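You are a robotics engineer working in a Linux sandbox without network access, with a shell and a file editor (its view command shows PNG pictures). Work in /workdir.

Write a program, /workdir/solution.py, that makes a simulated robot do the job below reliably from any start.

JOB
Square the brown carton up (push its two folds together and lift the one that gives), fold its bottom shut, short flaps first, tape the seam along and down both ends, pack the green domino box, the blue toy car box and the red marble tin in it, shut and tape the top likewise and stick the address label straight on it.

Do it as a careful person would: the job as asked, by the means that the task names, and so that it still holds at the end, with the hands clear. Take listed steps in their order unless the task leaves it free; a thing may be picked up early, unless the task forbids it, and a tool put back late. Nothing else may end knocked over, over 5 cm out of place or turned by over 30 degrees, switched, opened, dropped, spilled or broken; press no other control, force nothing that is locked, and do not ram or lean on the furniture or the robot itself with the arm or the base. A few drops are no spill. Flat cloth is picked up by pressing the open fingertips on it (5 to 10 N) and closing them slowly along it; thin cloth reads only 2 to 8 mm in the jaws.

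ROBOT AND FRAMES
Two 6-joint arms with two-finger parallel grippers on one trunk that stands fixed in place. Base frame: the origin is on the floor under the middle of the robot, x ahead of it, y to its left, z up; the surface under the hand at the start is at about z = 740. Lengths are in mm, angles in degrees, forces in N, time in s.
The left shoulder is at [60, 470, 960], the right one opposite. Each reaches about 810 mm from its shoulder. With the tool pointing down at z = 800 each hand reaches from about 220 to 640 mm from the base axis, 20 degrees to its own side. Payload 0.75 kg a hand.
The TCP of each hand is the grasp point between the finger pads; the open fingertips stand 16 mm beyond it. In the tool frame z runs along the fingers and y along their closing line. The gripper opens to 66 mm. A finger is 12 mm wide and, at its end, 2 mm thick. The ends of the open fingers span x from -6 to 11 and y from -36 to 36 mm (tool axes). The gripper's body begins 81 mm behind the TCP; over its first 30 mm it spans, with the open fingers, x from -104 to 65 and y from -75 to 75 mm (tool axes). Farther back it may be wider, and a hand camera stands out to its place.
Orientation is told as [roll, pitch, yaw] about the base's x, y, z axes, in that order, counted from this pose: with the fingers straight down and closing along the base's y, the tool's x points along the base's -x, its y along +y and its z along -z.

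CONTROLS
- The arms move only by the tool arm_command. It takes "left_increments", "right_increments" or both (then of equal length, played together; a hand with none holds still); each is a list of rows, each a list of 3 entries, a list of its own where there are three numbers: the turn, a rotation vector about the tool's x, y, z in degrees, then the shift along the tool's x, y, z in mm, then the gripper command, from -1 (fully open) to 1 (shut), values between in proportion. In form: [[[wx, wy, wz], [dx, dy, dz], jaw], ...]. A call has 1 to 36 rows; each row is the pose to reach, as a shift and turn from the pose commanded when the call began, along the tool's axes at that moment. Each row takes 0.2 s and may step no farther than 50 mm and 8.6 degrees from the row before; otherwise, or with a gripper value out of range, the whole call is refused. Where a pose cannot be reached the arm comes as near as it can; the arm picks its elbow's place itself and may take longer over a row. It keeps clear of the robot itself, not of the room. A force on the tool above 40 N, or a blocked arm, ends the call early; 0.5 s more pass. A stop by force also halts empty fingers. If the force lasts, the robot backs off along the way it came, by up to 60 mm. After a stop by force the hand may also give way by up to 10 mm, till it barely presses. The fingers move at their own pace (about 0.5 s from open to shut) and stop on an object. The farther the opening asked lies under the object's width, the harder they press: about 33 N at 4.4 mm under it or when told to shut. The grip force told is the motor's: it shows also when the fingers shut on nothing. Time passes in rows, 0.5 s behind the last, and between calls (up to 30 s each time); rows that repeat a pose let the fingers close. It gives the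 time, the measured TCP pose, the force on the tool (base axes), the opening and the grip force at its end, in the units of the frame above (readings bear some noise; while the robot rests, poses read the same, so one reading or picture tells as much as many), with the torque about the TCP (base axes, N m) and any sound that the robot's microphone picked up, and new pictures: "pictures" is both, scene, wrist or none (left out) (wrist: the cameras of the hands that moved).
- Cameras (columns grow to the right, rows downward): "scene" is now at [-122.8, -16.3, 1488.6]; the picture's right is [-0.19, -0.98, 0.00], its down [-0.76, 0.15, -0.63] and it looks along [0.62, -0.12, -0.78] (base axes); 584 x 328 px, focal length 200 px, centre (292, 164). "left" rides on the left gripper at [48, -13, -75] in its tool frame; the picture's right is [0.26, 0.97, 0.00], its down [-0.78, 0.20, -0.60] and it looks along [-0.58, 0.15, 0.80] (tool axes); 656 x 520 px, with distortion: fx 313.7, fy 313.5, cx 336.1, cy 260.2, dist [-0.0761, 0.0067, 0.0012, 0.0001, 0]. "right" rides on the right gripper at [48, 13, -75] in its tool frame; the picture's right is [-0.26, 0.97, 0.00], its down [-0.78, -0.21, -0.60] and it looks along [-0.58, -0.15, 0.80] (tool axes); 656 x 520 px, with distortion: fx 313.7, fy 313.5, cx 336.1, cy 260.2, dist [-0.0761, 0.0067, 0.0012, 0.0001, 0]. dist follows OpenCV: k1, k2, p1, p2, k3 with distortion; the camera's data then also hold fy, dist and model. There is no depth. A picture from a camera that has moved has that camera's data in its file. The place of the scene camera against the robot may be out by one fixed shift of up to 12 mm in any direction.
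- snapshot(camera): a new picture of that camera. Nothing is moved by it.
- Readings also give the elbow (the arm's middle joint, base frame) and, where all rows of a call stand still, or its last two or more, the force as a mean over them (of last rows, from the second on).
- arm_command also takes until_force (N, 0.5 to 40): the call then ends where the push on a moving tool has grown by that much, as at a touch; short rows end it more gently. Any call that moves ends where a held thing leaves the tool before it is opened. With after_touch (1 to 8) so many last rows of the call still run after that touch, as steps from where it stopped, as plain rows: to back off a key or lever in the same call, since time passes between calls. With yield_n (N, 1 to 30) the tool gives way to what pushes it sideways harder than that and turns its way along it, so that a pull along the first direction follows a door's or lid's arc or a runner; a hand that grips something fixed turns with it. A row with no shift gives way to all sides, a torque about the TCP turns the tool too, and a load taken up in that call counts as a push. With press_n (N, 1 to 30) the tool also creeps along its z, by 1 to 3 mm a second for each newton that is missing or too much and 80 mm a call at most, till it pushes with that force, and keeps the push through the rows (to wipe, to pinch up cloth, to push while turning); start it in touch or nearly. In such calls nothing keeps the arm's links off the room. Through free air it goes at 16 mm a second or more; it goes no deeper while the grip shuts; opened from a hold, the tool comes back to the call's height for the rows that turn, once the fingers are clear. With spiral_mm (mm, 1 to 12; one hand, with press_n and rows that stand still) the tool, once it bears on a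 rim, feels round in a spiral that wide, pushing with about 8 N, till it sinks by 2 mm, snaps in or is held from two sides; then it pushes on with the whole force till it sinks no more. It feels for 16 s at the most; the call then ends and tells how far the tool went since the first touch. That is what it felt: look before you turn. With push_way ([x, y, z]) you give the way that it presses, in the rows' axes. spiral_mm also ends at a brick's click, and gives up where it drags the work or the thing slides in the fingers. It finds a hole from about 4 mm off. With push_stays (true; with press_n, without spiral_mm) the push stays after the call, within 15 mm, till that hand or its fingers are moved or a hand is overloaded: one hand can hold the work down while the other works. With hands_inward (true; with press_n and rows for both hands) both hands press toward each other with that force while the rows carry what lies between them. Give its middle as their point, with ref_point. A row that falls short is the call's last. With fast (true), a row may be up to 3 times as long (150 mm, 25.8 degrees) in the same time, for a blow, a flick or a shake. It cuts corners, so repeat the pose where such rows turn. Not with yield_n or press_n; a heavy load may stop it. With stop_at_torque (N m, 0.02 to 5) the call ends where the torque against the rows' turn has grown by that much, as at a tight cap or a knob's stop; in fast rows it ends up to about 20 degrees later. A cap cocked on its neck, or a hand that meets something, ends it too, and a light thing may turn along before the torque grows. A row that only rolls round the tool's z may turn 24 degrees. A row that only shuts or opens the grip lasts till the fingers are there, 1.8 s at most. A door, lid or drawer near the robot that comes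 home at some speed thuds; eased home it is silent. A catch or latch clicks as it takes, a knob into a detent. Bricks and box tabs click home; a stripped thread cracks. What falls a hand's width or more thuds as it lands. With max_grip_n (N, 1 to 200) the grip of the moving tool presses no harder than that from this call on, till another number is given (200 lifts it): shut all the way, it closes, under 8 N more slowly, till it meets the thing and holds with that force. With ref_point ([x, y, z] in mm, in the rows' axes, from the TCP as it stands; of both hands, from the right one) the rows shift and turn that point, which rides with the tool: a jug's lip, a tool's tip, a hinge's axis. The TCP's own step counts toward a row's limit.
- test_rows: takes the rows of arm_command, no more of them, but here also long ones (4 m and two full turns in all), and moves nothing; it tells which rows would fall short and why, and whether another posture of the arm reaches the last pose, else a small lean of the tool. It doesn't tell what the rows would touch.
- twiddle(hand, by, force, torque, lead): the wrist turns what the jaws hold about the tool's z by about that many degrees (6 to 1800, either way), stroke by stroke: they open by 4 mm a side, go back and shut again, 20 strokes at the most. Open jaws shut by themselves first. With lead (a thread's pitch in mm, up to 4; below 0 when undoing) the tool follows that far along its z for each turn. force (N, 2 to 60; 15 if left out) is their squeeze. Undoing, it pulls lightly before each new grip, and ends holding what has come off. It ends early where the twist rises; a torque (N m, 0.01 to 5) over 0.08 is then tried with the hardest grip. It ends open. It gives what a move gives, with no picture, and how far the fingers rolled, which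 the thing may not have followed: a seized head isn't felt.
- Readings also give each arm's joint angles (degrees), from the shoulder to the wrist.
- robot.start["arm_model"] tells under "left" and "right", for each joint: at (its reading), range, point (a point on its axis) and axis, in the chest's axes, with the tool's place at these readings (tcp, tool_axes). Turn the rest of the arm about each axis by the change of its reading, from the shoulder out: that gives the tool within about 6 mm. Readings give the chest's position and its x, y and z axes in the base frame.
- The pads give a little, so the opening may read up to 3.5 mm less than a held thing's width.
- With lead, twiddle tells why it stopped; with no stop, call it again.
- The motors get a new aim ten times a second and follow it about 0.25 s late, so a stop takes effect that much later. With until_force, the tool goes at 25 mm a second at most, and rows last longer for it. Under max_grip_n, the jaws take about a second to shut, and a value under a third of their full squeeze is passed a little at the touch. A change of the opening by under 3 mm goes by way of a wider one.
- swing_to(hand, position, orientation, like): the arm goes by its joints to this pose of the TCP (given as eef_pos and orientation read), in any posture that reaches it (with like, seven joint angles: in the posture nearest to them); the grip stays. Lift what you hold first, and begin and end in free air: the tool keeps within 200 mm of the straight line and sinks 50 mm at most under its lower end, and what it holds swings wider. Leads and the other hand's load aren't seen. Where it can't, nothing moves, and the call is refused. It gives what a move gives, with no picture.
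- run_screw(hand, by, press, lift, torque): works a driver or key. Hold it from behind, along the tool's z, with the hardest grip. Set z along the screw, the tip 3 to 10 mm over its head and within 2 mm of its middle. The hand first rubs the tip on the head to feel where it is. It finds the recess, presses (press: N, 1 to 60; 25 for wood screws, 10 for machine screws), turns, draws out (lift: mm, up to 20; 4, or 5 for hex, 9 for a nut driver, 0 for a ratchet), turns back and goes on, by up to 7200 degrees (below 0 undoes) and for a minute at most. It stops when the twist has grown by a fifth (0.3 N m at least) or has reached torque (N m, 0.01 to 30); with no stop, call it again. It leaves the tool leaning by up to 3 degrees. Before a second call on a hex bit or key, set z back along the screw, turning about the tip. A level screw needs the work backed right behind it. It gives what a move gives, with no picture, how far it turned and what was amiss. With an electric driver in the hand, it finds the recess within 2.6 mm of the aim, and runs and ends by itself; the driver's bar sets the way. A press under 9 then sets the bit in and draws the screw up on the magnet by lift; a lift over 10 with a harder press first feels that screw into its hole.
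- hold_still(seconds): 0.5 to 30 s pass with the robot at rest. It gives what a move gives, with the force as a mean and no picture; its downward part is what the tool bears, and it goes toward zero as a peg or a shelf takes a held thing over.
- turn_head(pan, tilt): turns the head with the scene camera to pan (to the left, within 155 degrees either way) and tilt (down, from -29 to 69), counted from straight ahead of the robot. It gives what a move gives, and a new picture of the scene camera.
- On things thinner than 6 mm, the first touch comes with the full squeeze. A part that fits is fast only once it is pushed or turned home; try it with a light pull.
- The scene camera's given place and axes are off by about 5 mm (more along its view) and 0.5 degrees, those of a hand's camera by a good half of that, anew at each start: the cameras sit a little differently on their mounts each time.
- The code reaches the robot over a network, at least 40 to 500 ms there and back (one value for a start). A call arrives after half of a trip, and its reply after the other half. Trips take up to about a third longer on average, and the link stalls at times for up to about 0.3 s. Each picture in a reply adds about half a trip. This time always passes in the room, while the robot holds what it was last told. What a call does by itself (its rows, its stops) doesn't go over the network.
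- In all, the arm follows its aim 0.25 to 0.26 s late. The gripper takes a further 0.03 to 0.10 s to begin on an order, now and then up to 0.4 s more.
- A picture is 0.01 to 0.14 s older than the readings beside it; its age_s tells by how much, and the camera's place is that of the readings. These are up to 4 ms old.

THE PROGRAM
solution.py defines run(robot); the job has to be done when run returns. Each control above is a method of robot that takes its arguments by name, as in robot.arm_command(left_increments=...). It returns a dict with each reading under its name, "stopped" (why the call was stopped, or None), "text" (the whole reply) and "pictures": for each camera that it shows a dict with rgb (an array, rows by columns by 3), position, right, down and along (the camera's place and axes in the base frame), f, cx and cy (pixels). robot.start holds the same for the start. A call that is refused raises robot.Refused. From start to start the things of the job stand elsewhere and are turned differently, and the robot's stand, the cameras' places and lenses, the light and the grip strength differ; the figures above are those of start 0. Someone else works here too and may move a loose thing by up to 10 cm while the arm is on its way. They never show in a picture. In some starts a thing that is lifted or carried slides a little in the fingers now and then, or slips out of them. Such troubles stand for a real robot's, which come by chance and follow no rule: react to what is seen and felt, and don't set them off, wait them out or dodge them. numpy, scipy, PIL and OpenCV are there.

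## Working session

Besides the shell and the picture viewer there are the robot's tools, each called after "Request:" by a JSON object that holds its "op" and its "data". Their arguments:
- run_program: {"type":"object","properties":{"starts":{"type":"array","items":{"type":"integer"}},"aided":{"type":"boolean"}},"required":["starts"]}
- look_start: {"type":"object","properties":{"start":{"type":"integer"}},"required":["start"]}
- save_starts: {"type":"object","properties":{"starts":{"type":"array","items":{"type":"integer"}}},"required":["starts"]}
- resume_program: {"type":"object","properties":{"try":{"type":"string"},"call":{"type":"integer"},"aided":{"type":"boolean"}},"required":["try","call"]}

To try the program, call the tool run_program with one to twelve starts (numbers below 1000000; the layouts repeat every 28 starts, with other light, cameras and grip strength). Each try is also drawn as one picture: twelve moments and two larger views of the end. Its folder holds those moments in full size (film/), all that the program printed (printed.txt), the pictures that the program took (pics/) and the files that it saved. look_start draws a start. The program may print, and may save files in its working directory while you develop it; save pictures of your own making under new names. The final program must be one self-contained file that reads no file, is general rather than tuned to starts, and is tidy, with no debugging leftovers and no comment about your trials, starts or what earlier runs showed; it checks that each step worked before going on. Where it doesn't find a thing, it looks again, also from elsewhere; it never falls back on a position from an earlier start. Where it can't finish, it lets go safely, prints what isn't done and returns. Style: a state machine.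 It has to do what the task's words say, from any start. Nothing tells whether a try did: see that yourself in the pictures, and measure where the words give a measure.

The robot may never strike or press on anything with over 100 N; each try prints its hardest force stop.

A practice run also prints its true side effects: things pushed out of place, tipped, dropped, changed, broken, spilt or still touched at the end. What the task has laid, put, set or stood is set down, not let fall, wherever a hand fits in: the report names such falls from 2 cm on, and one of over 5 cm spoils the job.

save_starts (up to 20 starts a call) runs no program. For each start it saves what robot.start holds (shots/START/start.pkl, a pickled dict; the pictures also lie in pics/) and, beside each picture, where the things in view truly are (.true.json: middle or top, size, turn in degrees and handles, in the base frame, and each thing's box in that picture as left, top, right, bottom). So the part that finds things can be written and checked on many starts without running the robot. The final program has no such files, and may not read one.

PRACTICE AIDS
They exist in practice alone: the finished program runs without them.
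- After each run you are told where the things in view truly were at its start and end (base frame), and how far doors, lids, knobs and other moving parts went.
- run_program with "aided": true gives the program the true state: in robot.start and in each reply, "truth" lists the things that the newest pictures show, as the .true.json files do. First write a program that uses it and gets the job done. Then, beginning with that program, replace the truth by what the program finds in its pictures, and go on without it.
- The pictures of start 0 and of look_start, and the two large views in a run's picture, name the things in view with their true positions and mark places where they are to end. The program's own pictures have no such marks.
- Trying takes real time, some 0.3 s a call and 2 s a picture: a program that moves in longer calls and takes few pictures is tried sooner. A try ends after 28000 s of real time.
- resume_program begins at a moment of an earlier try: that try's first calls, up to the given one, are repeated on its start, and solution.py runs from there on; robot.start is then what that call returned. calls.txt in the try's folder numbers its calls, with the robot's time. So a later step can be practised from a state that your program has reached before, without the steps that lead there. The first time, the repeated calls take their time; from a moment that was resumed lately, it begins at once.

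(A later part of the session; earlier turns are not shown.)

Request:
{"op": "run_program", "data": {"starts": [1082,2000,2001,2002,2003,2004,2005,2006,2007,2008,2009,2010]}}

```text
start 1082: the program ran to its end; ended at 1202 s after 509 calls; force stops 0; side effects: none; picture: runs/114_start1082/film.png
truly, at the start (base frame, mm): brown carton middle [505.0, -45.0, 742.0], turned -90.0 degrees; green domino box middle [450.0, 150.0, 758.0], turned -3.0 degrees; brown carton inside top [460.0, -45.0, 828.0], turned -90.0 degrees; blue toy car box middle [414.0, 320.0, 760.0], turned 101.0 degrees; red marble tin middle [410.0, -420.0, 766.0], turned -90.0 degrees; address label middle [623.0, 190.0, 815.0], turned -90.0 degrees; brown carton front bottom flap middle [411.0, -45.0, 742.0], turned to 0.0 degrees (shut 90.0, open 0.0); brown carton back bottom flap middle [411.0, -215.0, 752.0], turned to 0.0 degrees (shut 90.0, open 0.0); brown carton left bottom flap middle [415.0, -10.0, 749.0], turned to 0.0 degrees (shut 90.0, open 0.0); brown carton back wall middle [505.0, -215.0, 752.0], turned to 178.0 degrees (shut 90.0, open 0.0); brown carton left wall middle [505.0, -10.0, 749.0], turned to 2.0 degrees (shut 90.0, open 0.0); label feeder middle [656.0, 190.0, 777.0], turned -90.0 degrees; brown carton front top flap middle [599.0, -45.0, 742.0], turned to 0.0 degrees (shut 90.0, open 0.0); brown carton left top flap middle [595.0, -10.0, 749.0], turned to 0.0 degrees (shut 90.0, open 0.0); brown carton back top flap middle [599.0, -215.0, 752.0], turned to 0.0 degrees (shut 90.0, open 0.0)
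truly, at the end (base frame, mm): brown carton middle [358.0, -148.0, 792.0], turned 139.0 degrees; address label middle [392.0, -101.0, 845.0], turned -131.0 degrees; red tape gun middle [571.0, -463.0, 769.0], turned 11.0 degrees; brown carton left top flap middle [473.0, -134.0, 839.0], turned to 90.0 degrees (shut 90.0, open 0.0); brown carton left wall middle [506.0, -161.0, 792.0], turned to 88.9 degrees (shut 90.0, open 0.0); brown carton front top flap middle [386.0, -116.0, 843.0], turned to 90.2 degrees (shut 90.0, open 0.0)
truly, parts that move: brown carton front bottom flap turns from 90 (shut) to 0 (open) degrees: 0 at the start, 0 to 90.7 on the way, 90.2 at the end; brown carton back bottom flap turns from 90 (shut) to 0 (open) degrees: 0 at the start, 0 to 90.5 on the way, 90 at the end; brown carton left bottom flap turns from 90 (shut) to 0 (open) degrees: 0 at the start, 0 to 152.3 on the way, 89.8 at the end; brown carton back wall turns from 90 (shut) to 0 (open) degrees: 178 at the start, 45 to 178 on the way, 91.1 at the end; brown carton left wall turns from 90 (shut) to 0 (open) degrees: 2 at the start, 2 to 135 on the way, 88.9 at the end; brown carton front top flap turns from 90 (shut) to 0 (open) degrees: 0 at the start, -0.5 to 90.3 on the way, 90.2 at the end; brown carton left top flap turns from 90 (shut) to 0 (open) degrees: 0 at the start, 0 to 150.2 on the way, 90 at the end; brown carton back top flap turns from 90 (shut) to 0 (open) degrees: 0 at the start, -3.7 to 90.3 on the way, 90 at the end

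start 2000: the program ran to its end; ended at 1422 s after 659 calls; force stops 0; side effects: pc label is still touched; picture: runs/114_start2000/film.png
truly, at the start (base frame, mm): brown carton middle [470.0, -27.0, 742.0], turned -74.0 degrees; green domino box middle [436.0, 154.0, 758.0], turned -171.0 degrees; brown carton inside top [427.0, -40.0, 828.0], turned -74.0 degrees; blue toy car box middle [429.0, 312.0, 760.0], turned -133.0 degrees; red marble tin middle [387.0, -405.0, 766.0], turned -72.0 degrees; address label middle [672.0, 203.0, 815.0], turned -75.0 degrees; brown carton front bottom flap middle [380.0, -53.0, 742.0], turned to 0.0 degrees (shut 90.0, open 0.0); brown carton back bottom flap middle [428.0, -217.0, 752.0], turned to 0.0 degrees (shut 90.0, open 0.0); brown carton left bottom flap middle [374.0, -19.0, 749.0], turned to 0.0 degrees (shut 90.0, open 0.0); brown carton back wall middle [518.0, -190.0, 752.0], turned to 178.0 degrees (shut 90.0, open 0.0); brown carton left wall middle [460.0, 7.0, 749.0], turned to 2.0 degrees (shut 90.0, open 0.0); brown carton front top flap middle [560.0, -1.0, 742.0], turned to 0.0 degrees (shut 90.0, open 0.0); brown carton left top flap middle [547.0, 32.0, 749.0], turned to 0.0 degrees (shut 90.0, open 0.0); brown carton back top flap middle [608.0, -164.0, 752.0], turned to 0.0 degrees (shut 90.0, open 0.0)
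truly, at the end (base frame, mm): brown carton middle [349.0, -148.0, 792.0], turned 139.0 degrees; address label middle [437.0, 500.0, 1015.0], turned -180.0 degrees; brown carton right top flap middle [345.0, -29.0, 839.0], turned to 89.9 degrees (shut 90.0, open 0.0); brown carton right wall middle [312.0, -2.0, 792.0], turned to 89.1 degrees (shut 90.0, open 0.0); brown carton front top flap middle [377.0, -115.0, 843.0], turned to 90.1 degrees (shut 90.0, open 0.0); brown carton back top flap middle [432.0, -47.0, 843.0], turned to 90.1 degrees (shut 90.0, open 0.0); brown carton back wall middle [460.0, -15.0, 792.0], turned to 90.9 degrees (shut 90.0, open 0.0)
truly, parts that move: brown carton front bottom flap turns from 90 (shut) to 0 (open) degrees: 0 at the start, 0 to 91 on the way, 90 at the end; brown carton back bottom flap turns from 90 (shut) to 0 (open) degrees: 0 at the start, 0 to 90.8 on the way, 90 at the end; brown carton left bottom flap turns from 90 (shut) to 0 (open) degrees: 0 at the start, 0 to 164.2 on the way, 89.8 at the end; brown carton back wall turns from 90 (shut) to 0 (open) degrees: 178 at the start, 45 to 178 on the way, 90.9 at the end; brown carton left wall turns from 90 (shut) to 0 (open) degrees: 2 at the start, 2 to 135 on the way, 89.1 at the end; brown carton front top flap turns from 90 (shut) to 0 (open) degrees: 0 at the start, -0.7 to 90.5 on the way, 90.1 at the end; brown carton left top flap turns from 90 (shut) to 0 (open) degrees: 0 at the start, 0 to 161.2 on the way, 92.3 at the end; brown carton back top flap turns from 90 (shut) to 0 (open) degrees: 0 at the start, -3.6 to 90.3 on the way, 90.1 at the end
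fetch_gun: stopped in row 1 (right hand): the held thing left the tool; the commanded pose is now the measured one
right_gun: the right hand cannot reach [ 688. -374.  790.]
stick_label: the left camera cannot get a view
stick_label: the left camera cannot get a view
stick_label: the left camera cannot get a view
stick_label: the left camera cannot get a view
Not done: sticking the label on

start 2001: the program ran to its end; ended at 1231 s after 501 calls; force stops 0; side effects: none; picture: runs/114_start2001/film.png
truly, at the start (base frame, mm): brown carton middle [403.0, -53.0, 742.0], turned -91.0 degrees; green domino box middle [320.0, 163.0, 758.0], turned -16.0 degrees; brown carton inside top [359.0, -52.0, 828.0], turned -91.0 degrees; blue toy car box middle [394.0, 300.0, 760.0], turned -134.0 degrees; red marble tin middle [368.0, -395.0, 766.0], turned -118.0 degrees; address label middle [534.0, 209.0, 815.0], turned -61.0 degrees; brown carton front bottom flap middle [309.0, -51.0, 742.0], turned to 0.0 degrees (shut 90.0, open 0.0); brown carton left bottom flap middle [314.0, -16.0, 749.0], turned to 0.0 degrees (shut 90.0, open 0.0); brown carton back bottom flap middle [306.0, -221.0, 752.0], turned to 0.0 degrees (shut 90.0, open 0.0); brown carton back wall middle [400.0, -222.0, 752.0], turned to 178.0 degrees (shut 90.0, open 0.0); brown carton left wall middle [404.0, -17.0, 749.0], turned to 2.0 degrees (shut 90.0, open 0.0); brown carton front top flap middle [497.0, -54.0, 742.0], turned to 0.0 degrees (shut 90.0, open 0.0); brown carton left top flap middle [494.0, -19.0, 749.0], turned to 0.0 degrees (shut 90.0, open 0.0); brown carton back top flap middle [494.0, -224.0, 752.0], turned to 0.0 degrees (shut 90.0, open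 0.0); label feeder middle [562.0, 225.0, 777.0], turned -61.0 degrees; leaflet middle [735.0, -102.0, 873.0], turned -87.0 degrees
truly, at the end (base frame, mm): brown carton middle [333.0, -140.0, 792.0], turned 139.0 degrees; address label middle [370.0, -92.0, 845.0], turned -129.0 degrees; red tape gun middle [441.0, -515.0, 769.0], turned 16.0 degrees; label feeder middle [562.0, 225.0, 777.0], turned -61.0 degrees; brown carton left top flap middle [448.0, -125.0, 839.0], turned to 89.9 degrees (shut 90.0, open 0.0); brown carton left wall middle [481.0, -153.0, 792.0], turned to 89.1 degrees (shut 90.0, open 0.0); brown carton front top flap middle [362.0, -107.0, 843.0], turned to 90.2 degrees (shut 90.0, open 0.0)
truly, parts that move: brown carton front bottom flap turns from 90 (shut) to 0 (open) degrees: 0 at the start, 0 to 90.9 on the way, 90.3 at the end; brown carton left bottom flap turns from 90 (shut) to 0 (open) degrees: 0 at the start, 0 to 159.2 on the way, 89.8 at the end; brown carton back bottom flap turns from 90 (shut) to 0 (open) degrees: 0 at the start, 0 to 90.6 on the way, 90 at the end; brown carton back wall turns from 90 (shut) to 0 (open) degrees: 178 at the start, 45 to 178 on the way, 90.9 at the end; brown carton left wall turns from 90 (shut) to 0 (open) degrees: 2 at the start, 2 to 135 on the way, 89.1 at the end; brown carton front top flap turns from 90 (shut) to 0 (open) degrees: 0 at the start, -0.4 to 90.3 on the way, 90.2 at the end; brown carton left top flap turns from 90 (shut) to 0 (open) degrees: 0 at the start, 0 to 158 on the way, 89.9 at the end; brown carton back top flap turns from 90 (shut) to 0 (open) degrees: 0 at the start, -3.7 to 90.3 on the way, 90.1 at the end

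start 2002: the program ran to its end; ended at 1148 s after 494 calls; force stops 0; side effects: none; picture: runs/114_start2002/film.png
truly, at the start (base frame, mm): brown carton middle [490.0, -50.0, 742.0], turned -94.0 degrees; green domino box middle [483.0, 123.0, 758.0], turned -5.0 degrees; brown carton inside top [445.0, -47.0, 828.0], turned -94.0 degrees; blue toy car box middle [452.0, 300.0, 760.0], turned 124.0 degrees; red marble tin middle [332.0, -470.0, 766.0], turned 20.0 degrees; address label middle [622.0, 224.0, 815.0], turned -73.0 degrees; brown carton left bottom flap middle [403.0, -8.0, 749.0], turned to 0.0 degrees (shut 90.0, open 0.0); brown carton back bottom flap middle [384.0, -212.0, 752.0], turned to 0.0 degrees (shut 90.0, open 0.0); brown carton front bottom flap middle [396.0, -43.0, 742.0], turned to 0.0 degrees (shut 90.0, open 0.0); brown carton left wall middle [492.0, -15.0, 749.0], turned to 2.0 degrees (shut 90.0, open 0.0); brown carton back wall middle [478.0, -219.0, 752.0], turned to 178.0 degrees (shut 90.0, open 0.0); brown carton left top flap middle [582.0, -21.0, 749.0], turned to 0.0 degrees (shut 90.0, open 0.0); label feeder middle [653.0, 234.0, 777.0], turned -73.0 degrees; brown carton front top flap middle [583.0, -57.0, 742.0], turned to 0.0 degrees (shut 90.0, open 0.0); brown carton back top flap middle [571.0, -226.0, 752.0], turned to 0.0 degrees (shut 90.0, open 0.0)
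truly, at the end (base frame, mm): brown carton middle [346.0, -142.0, 792.0], turned 139.0 degrees; address label middle [382.0, -94.0, 845.0], turned -130.0 degrees; red tape gun middle [603.0, -439.0, 769.0], turned 17.0 degrees; brown carton left top flap middle [462.0, -128.0, 839.0], turned to 90.0 degrees (shut 90.0, open 0.0); brown carton left wall middle [495.0, -156.0, 792.0], turned to 89.5 degrees (shut 90.0, open 0.0); brown carton front top flap middle [375.0, -110.0, 843.0], turned to 90.2 degrees (shut 90.0, open 0.0); label feeder middle [653.0, 234.0, 777.0], turned -73.0 degrees
truly, parts that move: brown carton left bottom flap turns from 90 (shut) to 0 (open) degrees: 0 at the start, 0 to 152.6 on the way, 89.8 at the end; brown carton back bottom flap turns from 90 (shut) to 0 (open) degrees: 0 at the start, 0 to 90.5 on the way, 90 at the end; brown carton front bottom flap turns from 90 (shut) to 0 (open) degrees: 0 at the start, 0 to 90.7 on the way, 90.2 at the end; brown carton left wall turns from 90 (shut) to 0 (open) degrees: 2 at the start, 2 to 135 on the way, 89.5 at the end; brown carton back wall turns from 90 (shut) to 0 (open) degrees: 178 at the start, 45 to 178 on the way, 90.5 at the end; brown carton left top flap turns from 90 (shut) to 0 (open) degrees: 0 at the start, 0 to 159.5 on the way, 90 at the end; brown carton front top flap turns from 90 (shut) to 0 (open) degrees: 0 at the start, 0 to 90.3 on the way, 90.2 at the end; brown carton back top flap turns from 90 (shut) to 0 (open) degrees: 0 at the start, -4.6 to 90.3 on the way, 90 at the end

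start 2003: the program ran to its end; ended at 1135 s after 506 calls; force stops 0; side effects: none; picture: runs/114_start2003/film.png
truly, at the start (base frame, mm): brown carton middle [505.0, -45.0, 742.0], turned -90.0 degrees; green domino box middle [483.0, 185.0, 758.0], turned -8.0 degrees; brown carton inside top [460.0, -45.0, 828.0], turned -90.0 degrees; blue toy car box middle [543.0, 305.0, 760.0], turned 71.0 degrees; red marble tin middle [410.0, -420.0, 766.0], turned -90.0 degrees; address label middle [623.0, 190.0, 815.0], turned -90.0 degrees; brown carton back bottom flap middle [411.0, -215.0, 752.0], turned to 0.0 degrees (shut 90.0, open 0.0); brown carton front bottom flap middle [411.0, -45.0, 742.0], turned to 0.0 degrees (shut 90.0, open 0.0); brown carton back wall middle [505.0, -215.0, 752.0], turned to 178.0 degrees (shut 90.0, open 0.0); brown carton left bottom flap middle [415.0, -10.0, 749.0], turned to 0.0 degrees (shut 90.0, open 0.0); brown carton left wall middle [505.0, -10.0, 749.0], turned to 2.0 degrees (shut 90.0, open 0.0); brown carton back top flap middle [599.0, -215.0, 752.0], turned to 0.0 degrees (shut 90.0, open 0.0); brown carton front top flap middle [599.0, -45.0, 742.0], turned to 0.0 degrees (shut 90.0, open 0.0); brown carton left top flap middle [595.0, -10.0, 749.0], turned to 0.0 degrees (shut 90.0, open 0.0); label feeder middle [656.0, 190.0, 777.0], turned -90.0 degrees; red tape gun middle [569.0, -466.0, 769.0], turned 10.0 degrees
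truly, at the end (base frame, mm): brown carton middle [348.0, -144.0, 792.0], turned 140.0 degrees; address label middle [381.0, -96.0, 845.0], turned -129.0 degrees; red tape gun middle [567.0, -463.0, 769.0], turned 10.0 degrees; brown carton left top flap middle [463.0, -128.0, 839.0], turned to 90.0 degrees (shut 90.0, open 0.0); brown carton left wall middle [496.0, -156.0, 792.0], turned to 89.4 degrees (shut 90.0, open 0.0); brown carton front top flap middle [376.0, -111.0, 843.0], turned to 90.2 degrees (shut 90.0, open 0.0)
truly, parts that move: brown carton back bottom flap turns from 90 (shut) to 0 (open) degrees: 0 at the start, 0 to 90.8 on the way, 90 at the end; brown carton front bottom flap turns from 90 (shut) to 0 (open) degrees: 0 at the start, 0 to 90.9 on the way, 90.3 at the end; brown carton back wall turns from 90 (shut) to 0 (open) degrees: 178 at the start, 45 to 178 on the way, 90.6 at the end; brown carton left bottom flap turns from 90 (shut) to 0 (open) degrees: 0 at the start, 0 to 160.1 on the way, 89.8 at the end; brown carton left wall turns from 90 (shut) to 0 (open) degrees: 2 at the start, 2 to 135 on the way, 89.4 at the end; brown carton back top flap turns from 90 (shut) to 0 (open) degrees: 0 at the start, -3.1 to 90.3 on the way, 90 at the end; brown carton front top flap turns from 90 (shut) to 0 (open) degrees: 0 at the start, -0.9 to 90.4 on the way, 90.2 at the end; brown carton left top flap turns from 90 (shut) to 0 (open) degrees: 0 at the start, 0 to 159 on the way, 90 at the end

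start 2004: the program ran to its end; ended at 1139 s after 520 calls; force stops 0; side effects: none; picture: runs/114_start2004/film.png
truly, at the start (base frame, mm): brown carton middle [505.0, -45.0, 742.0], turned -90.0 degrees; green domino box middle [483.0, 148.0, 758.0], turned -149.0 degrees; brown carton inside top [460.0, -45.0, 828.0], turned -90.0 degrees; blue toy car box middle [445.0, 292.0, 760.0], turned 25.0 degrees; red marble tin middle [356.0, -436.0, 766.0], turned 28.0 degrees; address label middle [623.0, 190.0, 815.0], turned -90.0 degrees; brown carton left bottom flap middle [415.0, -10.0, 749.0], turned to 0.0 degrees (shut 90.0, open 0.0); brown carton front bottom flap middle [411.0, -45.0, 742.0], turned to 0.0 degrees (shut 90.0, open 0.0); brown carton left wall middle [505.0, -10.0, 749.0], turned to 2.0 degrees (shut 90.0, open 0.0); brown carton left top flap middle [595.0, -10.0, 749.0], turned to 0.0 degrees (shut 90.0, open 0.0); brown carton back bottom flap middle [411.0, -215.0, 752.0], turned to 0.0 degrees (shut 90.0, open 0.0); label feeder middle [656.0, 190.0, 777.0], turned -90.0 degrees; brown carton front top flap middle [599.0, -45.0, 742.0], turned to 0.0 degrees (shut 90.0, open 0.0); brown carton back wall middle [505.0, -215.0, 752.0], turned to 178.0 degrees (shut 90.0, open 0.0)
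truly, at the end (base frame, mm): brown carton middle [357.0, -141.0, 792.0], turned 141.0 degrees; address label middle [390.0, -93.0, 845.0], turned -129.0 degrees; red tape gun middle [578.0, -463.0, 769.0], turned 9.0 degrees; brown carton left top flap middle [473.0, -123.0, 839.0], turned to 89.9 degrees (shut 90.0, open 0.0); brown carton left wall middle [506.0, -151.0, 792.0], turned to 89.7 degrees (shut 90.0, open 0.0); brown carton front top flap middle [384.0, -107.0, 843.0], turned to 90.2 degrees (shut 90.0, open 0.0)
truly, parts that move: brown carton left bottom flap turns from 90 (shut) to 0 (open) degrees: 0 at the start, 0 to 156.8 on the way, 89.8 at the end; brown carton front bottom flap turns from 90 (shut) to 0 (open) degrees: 0 at the start, 0 to 90.6 on the way, 90.2 at the end; brown carton left wall turns from 90 (shut) to 0 (open) degrees: 2 at the start, 2 to 135 on the way, 89.7 at the end; brown carton left top flap turns from 90 (shut) to 0 (open) degrees: 0 at the start, 0 to 158.2 on the way, 89.9 at the end; brown carton back bottom flap turns from 90 (shut) to 0 (open) degrees: 0 at the start, 0 to 90.4 on the way, 90 at the end; brown carton front top flap turns from 90 (shut) to 0 (open) degrees: 0 at the start, -0.2 to 90.3 on the way, 90.2 at the end; brown carton back wall turns from 90 (shut) to 0 (open) degrees: 178 at the start, 45 to 178 on the way, 90.3 at the end; brown carton back top flap turns from 90 (shut) to 0 (open) degrees: 0 at the start, -3.4 to 90.3 on the way, 90 at the end

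start 2005: the program ran to its end; ended at 1190 s after 555 calls; force stops 0; side effects: none; picture: runs/114_start2005/film.png
truly, at the start (base frame, mm): brown carton middle [455.0, -45.0, 742.0], turned -90.0 degrees; green domino box middle [387.0, 144.0, 758.0], turned -4.0 degrees; brown carton inside top [410.0, -45.0, 828.0], turned -90.0 degrees; blue toy car box middle [458.0, 235.0, 760.0], turned -162.0 degrees; red marble tin middle [307.0, -471.0, 766.0], turned 158.0 degrees; address label middle [573.0, 190.0, 815.0], turned -90.0 degrees; brown carton back bottom flap middle [361.0, -215.0, 752.0], turned to 0.0 degrees (shut 90.0, open 0.0); brown carton back wall middle [455.0, -215.0, 752.0], turned to 178.0 degrees (shut 90.0, open 0.0); brown carton left bottom flap middle [365.0, -10.0, 749.0], turned to 0.0 degrees (shut 90.0, open 0.0); brown carton back top flap middle [549.0, -215.0, 752.0], turned to 0.0 degrees (shut 90.0, open 0.0); brown carton front bottom flap middle [361.0, -45.0, 742.0], turned to 0.0 degrees (shut 90.0, open 0.0); brown carton left wall middle [455.0, -10.0, 749.0], turned to 2.0 degrees (shut 90.0, open 0.0); brown carton left top flap middle [545.0, -10.0, 749.0], turned to 0.0 degrees (shut 90.0, open 0.0); label feeder middle [606.0, 190.0, 777.0], turned -90.0 degrees; red tape gun middle [519.0, -466.0, 769.0], turned 10.0 degrees
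truly, at the end (base frame, mm): brown carton middle [336.0, -145.0, 792.0], turned 139.0 degrees; address label middle [373.0, -100.0, 845.0], turned -130.0 degrees; red tape gun middle [518.0, -460.0, 769.0], turned 17.0 degrees; brown carton left top flap middle [451.0, -130.0, 839.0], turned to 89.9 degrees (shut 90.0, open 0.0); brown carton left wall middle [484.0, -158.0, 792.0], turned to 89.2 degrees (shut 90.0, open 0.0); brown carton front top flap middle [364.0, -113.0, 843.0], turned to 90.2 degrees (shut 90.0, open 0.0); label feeder middle [606.0, 190.0, 777.0], turned -90.0 degrees
truly, parts that move: brown carton back bottom flap turns from 90 (shut) to 0 (open) degrees: 0 at the start, 0 to 90.7 on the way, 90 at the end; brown carton back wall turns from 90 (shut) to 0 (open) degrees: 178 at the start, 45 to 178 on the way, 90.8 at the end; brown carton left bottom flap turns from 90 (shut) to 0 (open) degrees: 0 at the start, 0 to 167.6 on the way, 89.8 at the end; brown carton back top flap turns from 90 (shut) to 0 (open) degrees: 0 at the start, -2.2 to 90.3 on the way, 90 at the end; brown carton front bottom flap turns from 90 (shut) to 0 (open) degrees: 0 at the start, 0 to 90.8 on the way, 90.3 at the end; brown carton left wall turns from 90 (shut) to 0 (open) degrees: 2 at the start, 2 to 135 on the way, 89.2 at the end; brown carton left top flap turns from 90 (shut) to 0 (open) degrees: 0 at the start, 0 to 162.4 on the way, 89.9 at the end; brown carton front top flap turns from 90 (shut) to 0 (open) degrees: 0 at the start, -0.5 to 90.3 on the way, 90.2 at the end

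start 2006: the program ran to its end; ended at 1146 s after 508 calls; force stops 0; side effects: none; picture: runs/114_start2006/film.png
truly, at the start (base frame, mm): brown carton middle [505.0, -45.0, 742.0], turned -90.0 degrees; green domino box middle [450.0, 150.0, 758.0], turned -3.0 degrees; brown carton inside top [460.0, -45.0, 828.0], turned -90.0 degrees; blue toy car box middle [414.0, 320.0, 760.0], turned 101.0 degrees; red marble tin middle [410.0, -420.0, 766.0], turned -90.0 degrees; address label middle [623.0, 190.0, 815.0], turned -90.0 degrees; brown carton front bottom flap middle [411.0, -45.0, 742.0], turned to 0.0 degrees (shut 90.0, open 0.0); brown carton back bottom flap middle [411.0, -215.0, 752.0], turned to 0.0 degrees (shut 90.0, open 0.0); brown carton left bottom flap middle [415.0, -10.0, 749.0], turned to 0.0 degrees (shut 90.0, open 0.0); brown carton back wall middle [505.0, -215.0, 752.0], turned to 178.0 degrees (shut 90.0, open 0.0); brown carton left wall middle [505.0, -10.0, 749.0], turned to 2.0 degrees (shut 90.0, open 0.0); brown carton front top flap middle [599.0, -45.0, 742.0], turned to 0.0 degrees (shut 90.0, open 0.0); brown carton back top flap middle [599.0, -215.0, 752.0], turned to 0.0 degrees (shut 90.0, open 0.0); brown carton left top flap middle [595.0, -10.0, 749.0], turned to 0.0 degrees (shut 90.0, open 0.0); label feeder middle [656.0, 190.0, 777.0], turned -90.0 degrees
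truly, at the end (base frame, mm): brown carton middle [351.0, -146.0, 792.0], turned 139.0 degrees; address label middle [388.0, -100.0, 845.0], turned -130.0 degrees; red tape gun middle [575.0, -464.0, 769.0], turned 11.0 degrees; brown carton left top flap middle [465.0, -131.0, 838.0], turned to 91.9 degrees (shut 90.0, open 0.0); brown carton left wall middle [498.0, -158.0, 792.0], turned to 88.6 degrees (shut 90.0, open 0.0); brown carton front top flap middle [379.0, -113.0, 843.0], turned to 90.2 degrees (shut 90.0, open 0.0)
truly, parts that move: brown carton front bottom flap turns from 90 (shut) to 0 (open) degrees: 0 at the start, 0 to 90.8 on the way, 90.3 at the end; brown carton back bottom flap turns from 90 (shut) to 0 (open) degrees: 0 at the start, 0 to 90.6 on the way, 90 at the end; brown carton left bottom flap turns from 90 (shut) to 0 (open) degrees: 0 at the start, 0 to 160.6 on the way, 89.8 at the end; brown carton back wall turns from 90 (shut) to 0 (open) degrees: 178 at the start, 45 to 178 on the way, 91.4 at the end; brown carton left wall turns from 90 (shut) to 0 (open) degrees: 2 at the start, 2 to 135 on the way, 88.6 at the end; brown carton front top flap turns from 90 (shut) to 0 (open) degrees: 0 at the start, -0.8 to 90.4 on the way, 90.2 at the end; brown carton back top flap turns from 90 (shut) to 0 (open) degrees: 0 at the start, -2.8 to 90.3 on the way, 90 at the end; brown carton left top flap turns from 90 (shut) to 0 (open) degrees: 0 at the start, 0 to 162.7 on the way, 91.9 at the end

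start 2007: the program ran to its end; ended at 1080 s after 514 calls; force stops 0; side effects: none; picture: runs/114_start2007/film.png
truly, at the start (base frame, mm): brown carton middle [479.0, -52.0, 742.0], turned -90.0 degrees; green domino box middle [459.0, 188.0, 758.0], turned 26.0 degrees; brown carton inside top [434.0, -51.0, 828.0], turned -90.0 degrees; blue toy car box middle [559.0, 314.0, 760.0], turned 18.0 degrees; red marble tin middle [385.0, -421.0, 766.0], turned -101.0 degrees; address label middle [586.0, 173.0, 815.0], turned -95.0 degrees; brown carton left bottom flap middle [389.0, -16.0, 749.0], turned to 0.0 degrees (shut 90.0, open 0.0); brown carton front bottom flap middle [385.0, -51.0, 742.0], turned to 0.0 degrees (shut 90.0, open 0.0); brown carton left wall middle [479.0, -16.0, 749.0], turned to 2.0 degrees (shut 90.0, open 0.0); brown carton back bottom flap middle [385.0, -221.0, 752.0], turned to 0.0 degrees (shut 90.0, open 0.0); brown carton left top flap middle [569.0, -17.0, 749.0], turned to 0.0 degrees (shut 90.0, open 0.0); label feeder middle [619.0, 171.0, 777.0], turned -95.0 degrees; brown carton front top flap middle [573.0, -52.0, 742.0], turned to 0.0 degrees (shut 90.0, open 0.0); brown carton back wall middle [478.0, -221.0, 752.0], turned to 178.0 degrees (shut 90.0, open 0.0)
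truly, at the end (base frame, mm): brown carton middle [355.0, -144.0, 792.0], turned 139.0 degrees; address label middle [389.0, -98.0, 845.0], turned -131.0 degrees; red tape gun middle [581.0, -436.0, 769.0], turned 28.0 degrees; brown carton left top flap middle [469.0, -129.0, 839.0], turned to 90.1 degrees (shut 90.0, open 0.0); brown carton left wall middle [503.0, -156.0, 792.0], turned to 88.5 degrees (shut 90.0, open 0.0); brown carton front top flap middle [383.0, -111.0, 843.0], turned to 90.2 degrees (shut 90.0, open 0.0)
truly, parts that move: brown carton left bottom flap turns from 90 (shut) to 0 (open) degrees: 0 at the start, 0 to 158.4 on the way, 89.8 at the end; brown carton front bottom flap turns from 90 (shut) to 0 (open) degrees: 0 at the start, 0 to 90.7 on the way, 90.3 at the end; brown carton left wall turns from 90 (shut) to 0 (open) degrees: 2 at the start, 2 to 135 on the way, 88.5 at the end; brown carton back bottom flap turns from 90 (shut) to 0 (open) degrees: 0 at the start, 0 to 90.5 on the way, 90 at the end; brown carton left top flap turns from 90 (shut) to 0 (open) degrees: 0 at the start, -0.4 to 159.7 on the way, 90.1 at the end; brown carton front top flap turns from 90 (shut) to 0 (open) degrees: 0 at the start, -1 to 90.3 on the way, 90.2 at the end; brown carton back wall turns from 90 (shut) to 0 (open) degrees: 178 at the start, 45 to 178 on the way, 91.5 at the end; brown carton back top flap turns from 90 (shut) to 0 (open) degrees: 0 at the start, -3.3 to 90.3 on the way, 90 at the end

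start 2008: the program ran to its end; ended at 1256 s after 517 calls; force stops 0; side effects: none; picture: runs/114_start2008/film.png
truly, at the start (base frame, mm): brown carton middle [455.0, -45.0, 742.0], turned -90.0 degrees; green domino box middle [445.0, 175.0, 758.0], turned 86.0 degrees; brown carton inside top [410.0, -45.0, 828.0], turned -90.0 degrees; blue toy car box middle [400.0, 340.0, 760.0], turned -144.0 degrees; red marble tin middle [360.0, -420.0, 766.0], turned -90.0 degrees; address label middle [573.0, 190.0, 815.0], turned -90.0 degrees; brown carton back bottom flap middle [361.0, -215.0, 752.0], turned to 0.0 degrees (shut 90.0, open 0.0); brown carton front bottom flap middle [361.0, -45.0, 742.0], turned to 0.0 degrees (shut 90.0, open 0.0); brown carton left bottom flap middle [365.0, -10.0, 749.0], turned to 0.0 degrees (shut 90.0, open 0.0); brown carton back wall middle [455.0, -215.0, 752.0], turned to 178.0 degrees (shut 90.0, open 0.0); brown carton left wall middle [455.0, -10.0, 749.0], turned to 2.0 degrees (shut 90.0, open 0.0); label feeder middle [606.0, 190.0, 777.0], turned -90.0 degrees; brown carton back top flap middle [549.0, -215.0, 752.0], turned to 0.0 degrees (shut 90.0, open 0.0); brown carton front top flap middle [549.0, -45.0, 742.0], turned to 0.0 degrees (shut 90.0, open 0.0); brown carton left top flap middle [545.0, -10.0, 749.0], turned to 0.0 degrees (shut 90.0, open 0.0)
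truly, at the end (base frame, mm): brown carton middle [328.0, -144.0, 792.0], turned 139.0 degrees; address label middle [363.0, -97.0, 845.0], turned -131.0 degrees; red tape gun middle [510.0, -558.0, 769.0], turned 2.0 degrees; brown carton left top flap middle [444.0, -129.0, 838.0], turned to 91.6 degrees (shut 90.0, open 0.0); brown carton left wall middle [477.0, -157.0, 792.0], turned to 89.4 degrees (shut 90.0, open 0.0); label feeder middle [606.0, 190.0, 777.0], turned -90.0 degrees; brown carton front top flap middle [356.0, -111.0, 843.0], turned to 90.3 degrees (shut 90.0, open 0.0)
truly, parts that move: brown carton back bottom flap turns from 90 (shut) to 0 (open) degrees: 0 at the start, 0 to 91.1 on the way, 90 at the end; brown carton front bottom flap turns from 90 (shut) to 0 (open) degrees: 0 at the start, 0 to 91.3 on the way, 90.3 at the end; brown carton left bottom flap turns from 90 (shut) to 0 (open) degrees: 0 at the start, 0 to 158.9 on the way, 89.8 at the end; brown carton back wall turns from 90 (shut) to 0 (open) degrees: 178 at the start, 45 to 178 on the way, 90.6 at the end; brown carton left wall turns from 90 (shut) to 0 (open) degrees: 2 at the start, 2 to 135 on the way, 89.4 at the end; brown carton back top flap turns from 90 (shut) to 0 (open) degrees: 0 at the start, -3.5 to 90.3 on the way, 90 at the end; brown carton front top flap turns from 90 (shut) to 0 (open) degrees: 0 at the start, -0.1 to 90.4 on the way, 90.3 at the end; brown carton left top flap turns from 90 (shut) to 0 (open) degrees: 0 at the start, 0 to 160.6 on the way, 91.6 at the end
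tape: stopped in row 13 (right hand): the held thing left the tool; the commanded pose is now the measured one

start 2009: the program ran to its end; ended at 1416 s after 642 calls; force stops 0; side effects: none; picture: runs/114_start2009/film.png
truly, at the start (base frame, mm): green domino box middle [450.0, 150.0, 758.0], turned -3.0 degrees; brown carton inside top [460.0, -45.0, 828.0], turned -90.0 degrees; blue toy car box middle [546.0, 323.0, 760.0], turned -94.0 degrees; red marble tin middle [410.0, -420.0, 766.0], turned -90.0 degrees; address label middle [623.0, 190.0, 815.0], turned -90.0 degrees; brown carton back bottom flap middle [411.0, -215.0, 752.0], turned to 0.0 degrees (shut 90.0, open 0.0); brown carton front bottom flap middle [411.0, -45.0, 742.0], turned to 0.0 degrees (shut 90.0, open 0.0); brown carton left bottom flap middle [415.0, -10.0, 749.0], turned to 0.0 degrees (shut 90.0, open 0.0); brown carton back wall middle [505.0, -215.0, 752.0], turned to 178.0 degrees (shut 90.0, open 0.0); brown carton left wall middle [505.0, -10.0, 749.0], turned to 2.0 degrees (shut 90.0, open 0.0); brown carton back top flap middle [599.0, -215.0, 752.0], turned to 0.0 degrees (shut 90.0, open 0.0); brown carton front top flap middle [599.0, -45.0, 742.0], turned to 0.0 degrees (shut 90.0, open 0.0); brown carton left top flap middle [595.0, -10.0, 749.0], turned to 0.0 degrees (shut 90.0, open 0.0)
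truly, at the end (base frame, mm): brown carton middle [349.0, -150.0, 792.0], turned 139.0 degrees; address label middle [381.0, -105.0, 845.0], turned -131.0 degrees; red tape gun middle [602.0, -462.0, 769.0], turned 10.0 degrees; brown carton left top flap middle [463.0, -135.0, 839.0], turned to 90.2 degrees (shut 90.0, open 0.0); brown carton left wall middle [496.0, -163.0, 792.0], turned to 88.6 degrees (shut 90.0, open 0.0); brown carton front top flap middle [377.0, -117.0, 843.0], turned to 90.2 degrees (shut 90.0, open 0.0)
truly, parts that move: brown carton back bottom flap turns from 90 (shut) to 0 (open) degrees: 0 at the start, 0 to 90.4 on the way, 90 at the end; brown carton front bottom flap turns from 90 (shut) to 0 (open) degrees: 0 at the start, 0 to 90.5 on the way, 90.2 at the end; brown carton left bottom flap turns from 90 (shut) to 0 (open) degrees: 0 at the start, 0 to 154 on the way, 89.8 at the end; brown carton back wall turns from 90 (shut) to 0 (open) degrees: 178 at the start, 45 to 178 on the way, 91.4 at the end; brown carton left wall turns from 90 (shut) to 0 (open) degrees: 2 at the start, 2 to 135 on the way, 88.6 at the end; brown carton back top flap turns from 90 (shut) to 0 (open) degrees: 0 at the start, -2.8 to 90.3 on the way, 90 at the end; brown carton front top flap turns from 90 (shut) to 0 (open) degrees: 0 at the start, -0.5 to 90.3 on the way, 90.2 at the end; brown carton left top flap turns from 90 (shut) to 0 (open) degrees: 0 at the start, 0 to 159.8 on the way, 90.2 at the end

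start 2010: the program ran to its end; ended at 1067 s after 506 calls; force stops 0; side effects: none; picture: runs/114_start2010/film.png
truly, at the start (base frame, mm): brown carton middle [395.0, -69.0, 742.0], turned -68.0 degrees; green domino box middle [337.0, 212.0, 758.0], turned 74.0 degrees; brown carton inside top [354.0, -86.0, 828.0], turned -68.0 degrees; blue toy car box middle [405.0, 358.0, 760.0], turned 138.0 degrees; red marble tin middle [311.0, -384.0, 766.0], turned -68.0 degrees; address label middle [530.0, 257.0, 815.0], turned -104.0 degrees; label feeder middle [562.0, 249.0, 777.0], turned -104.0 degrees; brown carton left bottom flap middle [298.0, -71.0, 749.0], turned to 0.0 degrees (shut 90.0, open 0.0); brown carton front bottom flap middle [308.0, -105.0, 742.0], turned to 0.0 degrees (shut 90.0, open 0.0); brown carton left top flap middle [465.0, -2.0, 749.0], turned to 0.0 degrees (shut 90.0, open 0.0); brown carton left wall middle [381.0, -36.0, 749.0], turned to 2.0 degrees (shut 90.0, open 0.0); brown carton back bottom flap middle [373.0, -262.0, 752.0], turned to 0.0 degrees (shut 90.0, open 0.0); brown carton front top flap middle [482.0, -33.0, 742.0], turned to 0.0 degrees (shut 90.0, open 0.0); brown carton back wall middle [460.0, -226.0, 752.0], turned to 178.0 degrees (shut 90.0, open 0.0); brown carton back top flap middle [546.0, -190.0, 752.0], turned to 0.0 degrees (shut 90.0, open 0.0)
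truly, at the end (base frame, mm): brown carton middle [328.0, -140.0, 792.0], turned 140.0 degrees; address label middle [365.0, -94.0, 845.0], turned -130.0 degrees; red tape gun middle [553.0, -425.0, 769.0], turned 8.0 degrees; label feeder middle [562.0, 249.0, 777.0], turned -104.0 degrees; brown carton left top flap middle [443.0, -124.0, 838.0], turned to 91.1 degrees (shut 90.0, open 0.0); brown carton left wall middle [476.0, -152.0, 792.0], turned to 89.3 degrees (shut 90.0, open 0.0); brown carton front top flap middle [356.0, -107.0, 843.0], turned to 90.3 degrees (shut 90.0, open 0.0)
truly, parts that move: brown carton left bottom flap turns from 90 (shut) to 0 (open) degrees: 0 at the start, 0 to 168.1 on the way, 89.8 at the end; brown carton front bottom flap turns from 90 (shut) to 0 (open) degrees: 0 at the start, 0 to 91.1 on the way, 90.3 at the end; brown carton left top flap turns from 90 (shut) to 0 (open) degrees: 0 at the start, 0 to 160.5 on the way, 91.1 at the end; brown carton left wall turns from 90 (shut) to 0 (open) degrees: 2 at the start, 2 to 135 on the way, 89.3 at the end; brown carton back bottom flap turns from 90 (shut) to 0 (open) degrees: 0 at the start, 0 to 90.8 on the way, 90 at the end; brown carton front top flap turns from 90 (shut) to 0 (open) degrees: 0 at the start, 0 to 90.4 on the way, 90.3 at the end; brown carton back wall turns from 90 (shut) to 0 (open) degrees: 178 at the start, 45 to 178 on the way, 90.7 at the end; brown carton back top flap turns from 90 (shut) to 0 (open) degrees: 0 at the start, -2.7 to 90.3 on the way, 90.1 at the end
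```

```bash
cd /workdir; md5sum solution.py dev/final_114.py; python3 tools/fv.py 114 1082 2001 2002 2003 2004 2005; cp view/a.png view/a1.png; python3 tools/fv.py 114 2006 2007 2008 2009 2010; cp view/a.png view/a2.png; ls runs/114_start2000; ls runs/114_start2000/pics | tail -40; tail -60 runs/114_start2000/calls.txt; cat runs/114_start2000/printed.txt
```

```text
a285ec8ed4191a46e698c9e84091fe04  solution.py
a285ec8ed4191a46e698c9e84091fe04  dev/final_114.py
calls.txt
film
film.png
pics
printed.txt
solution.py
640_left.json
640_left.png
643_scene.json
643_scene.png
645_left.json
645_left.png
648_right.json
648_right.png
651_left.json
651_left.png
654_right.json
654_right.png
657_left.json
657_left.png
660_right.json
660_right.png
665_left.json
665_left.png
666_right.json
666_right.png
667_scene.json
667_scene.png
673_left.json
673_left.png
674_right.json
674_right.png
675_scene.json
675_scene.png
681_left.json
681_left.png
682_right.json
682_right.png
683_scene.json
683_scene.png
689_left.json
689_left.png
690_right.json
690_right.png
691_scene.json
691_scene.png
600 1314.6 s arm_command
601 1314.8 s snapshot
602 1315.2 s snapshot
603 1315.5 s snapshot
604 1320.1 s arm_command
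605 1320.4 s snapshot
606 1324.0 s arm_command
607 1325.4 s arm_command
608 1325.6 s snapshot
609 1328.4 s arm_command
610 1328.7 s snapshot
611 1331.4 s arm_command
612 1333.0 s arm_command
613 1333.2 s snapshot
614 1336.0 s arm_command
615 1339.8 s arm_command
616 1340.1 s snapshot
617 1344.1 s arm_command
618 1345.6 s arm_command
619 1345.8 s snapshot
620 1348.7 s arm_command
621 1351.4 s arm_command
622 1351.7 s snapshot
623 1354.6 s arm_command
624 1356.2 s arm_command
625 1356.4 s snapshot
626 1358.2 s arm_command
627 1360.1 s arm_command
628 1361.0 s arm_command
629 1364.4 s arm_command
630 1364.7 s snapshot
631 1365.0 s snapshot
632 1365.3 s snapshot
633 1368.1 s arm_command
634 1371.4 s arm_command
635 1374.2 s arm_command
636 1376.9 s arm_command
637 1380.2 s arm_command
638 1380.4 s snapshot
639 1380.8 s snapshot
640 1381.1 s snapshot
641 1383.9 s arm_command
642 1387.2 s arm_command
643 1390.0 s arm_command
644 1392.7 s arm_command
645 1396.0 s arm_command
646 1396.3 s snapshot
647 1396.6 s snapshot
648 1397.0 s snapshot
649 1399.8 s arm_command
650 1403.2 s arm_command
651 1405.9 s arm_command
652 1408.7 s arm_command
653 1412.1 s arm_command
654 1412.3 s snapshot
655 1412.6 s snapshot
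656 1413.0 s snapshot
657 1415.8 s arm_command
658 1419.1 s arm_command
659 1421.8 s arm_command
fetch_gun: stopped in row 1 (right hand): the held thing left the tool; the commanded pose is now the measured one
right_gun: the right hand cannot reach [ 688. -374.  790.]
stick_label: the left camera cannot get a view
stick_label: the left camera cannot get a view
stick_label: the left camera cannot get a view
stick_label: the left camera cannot get a view
Not done: sticking the label on
```

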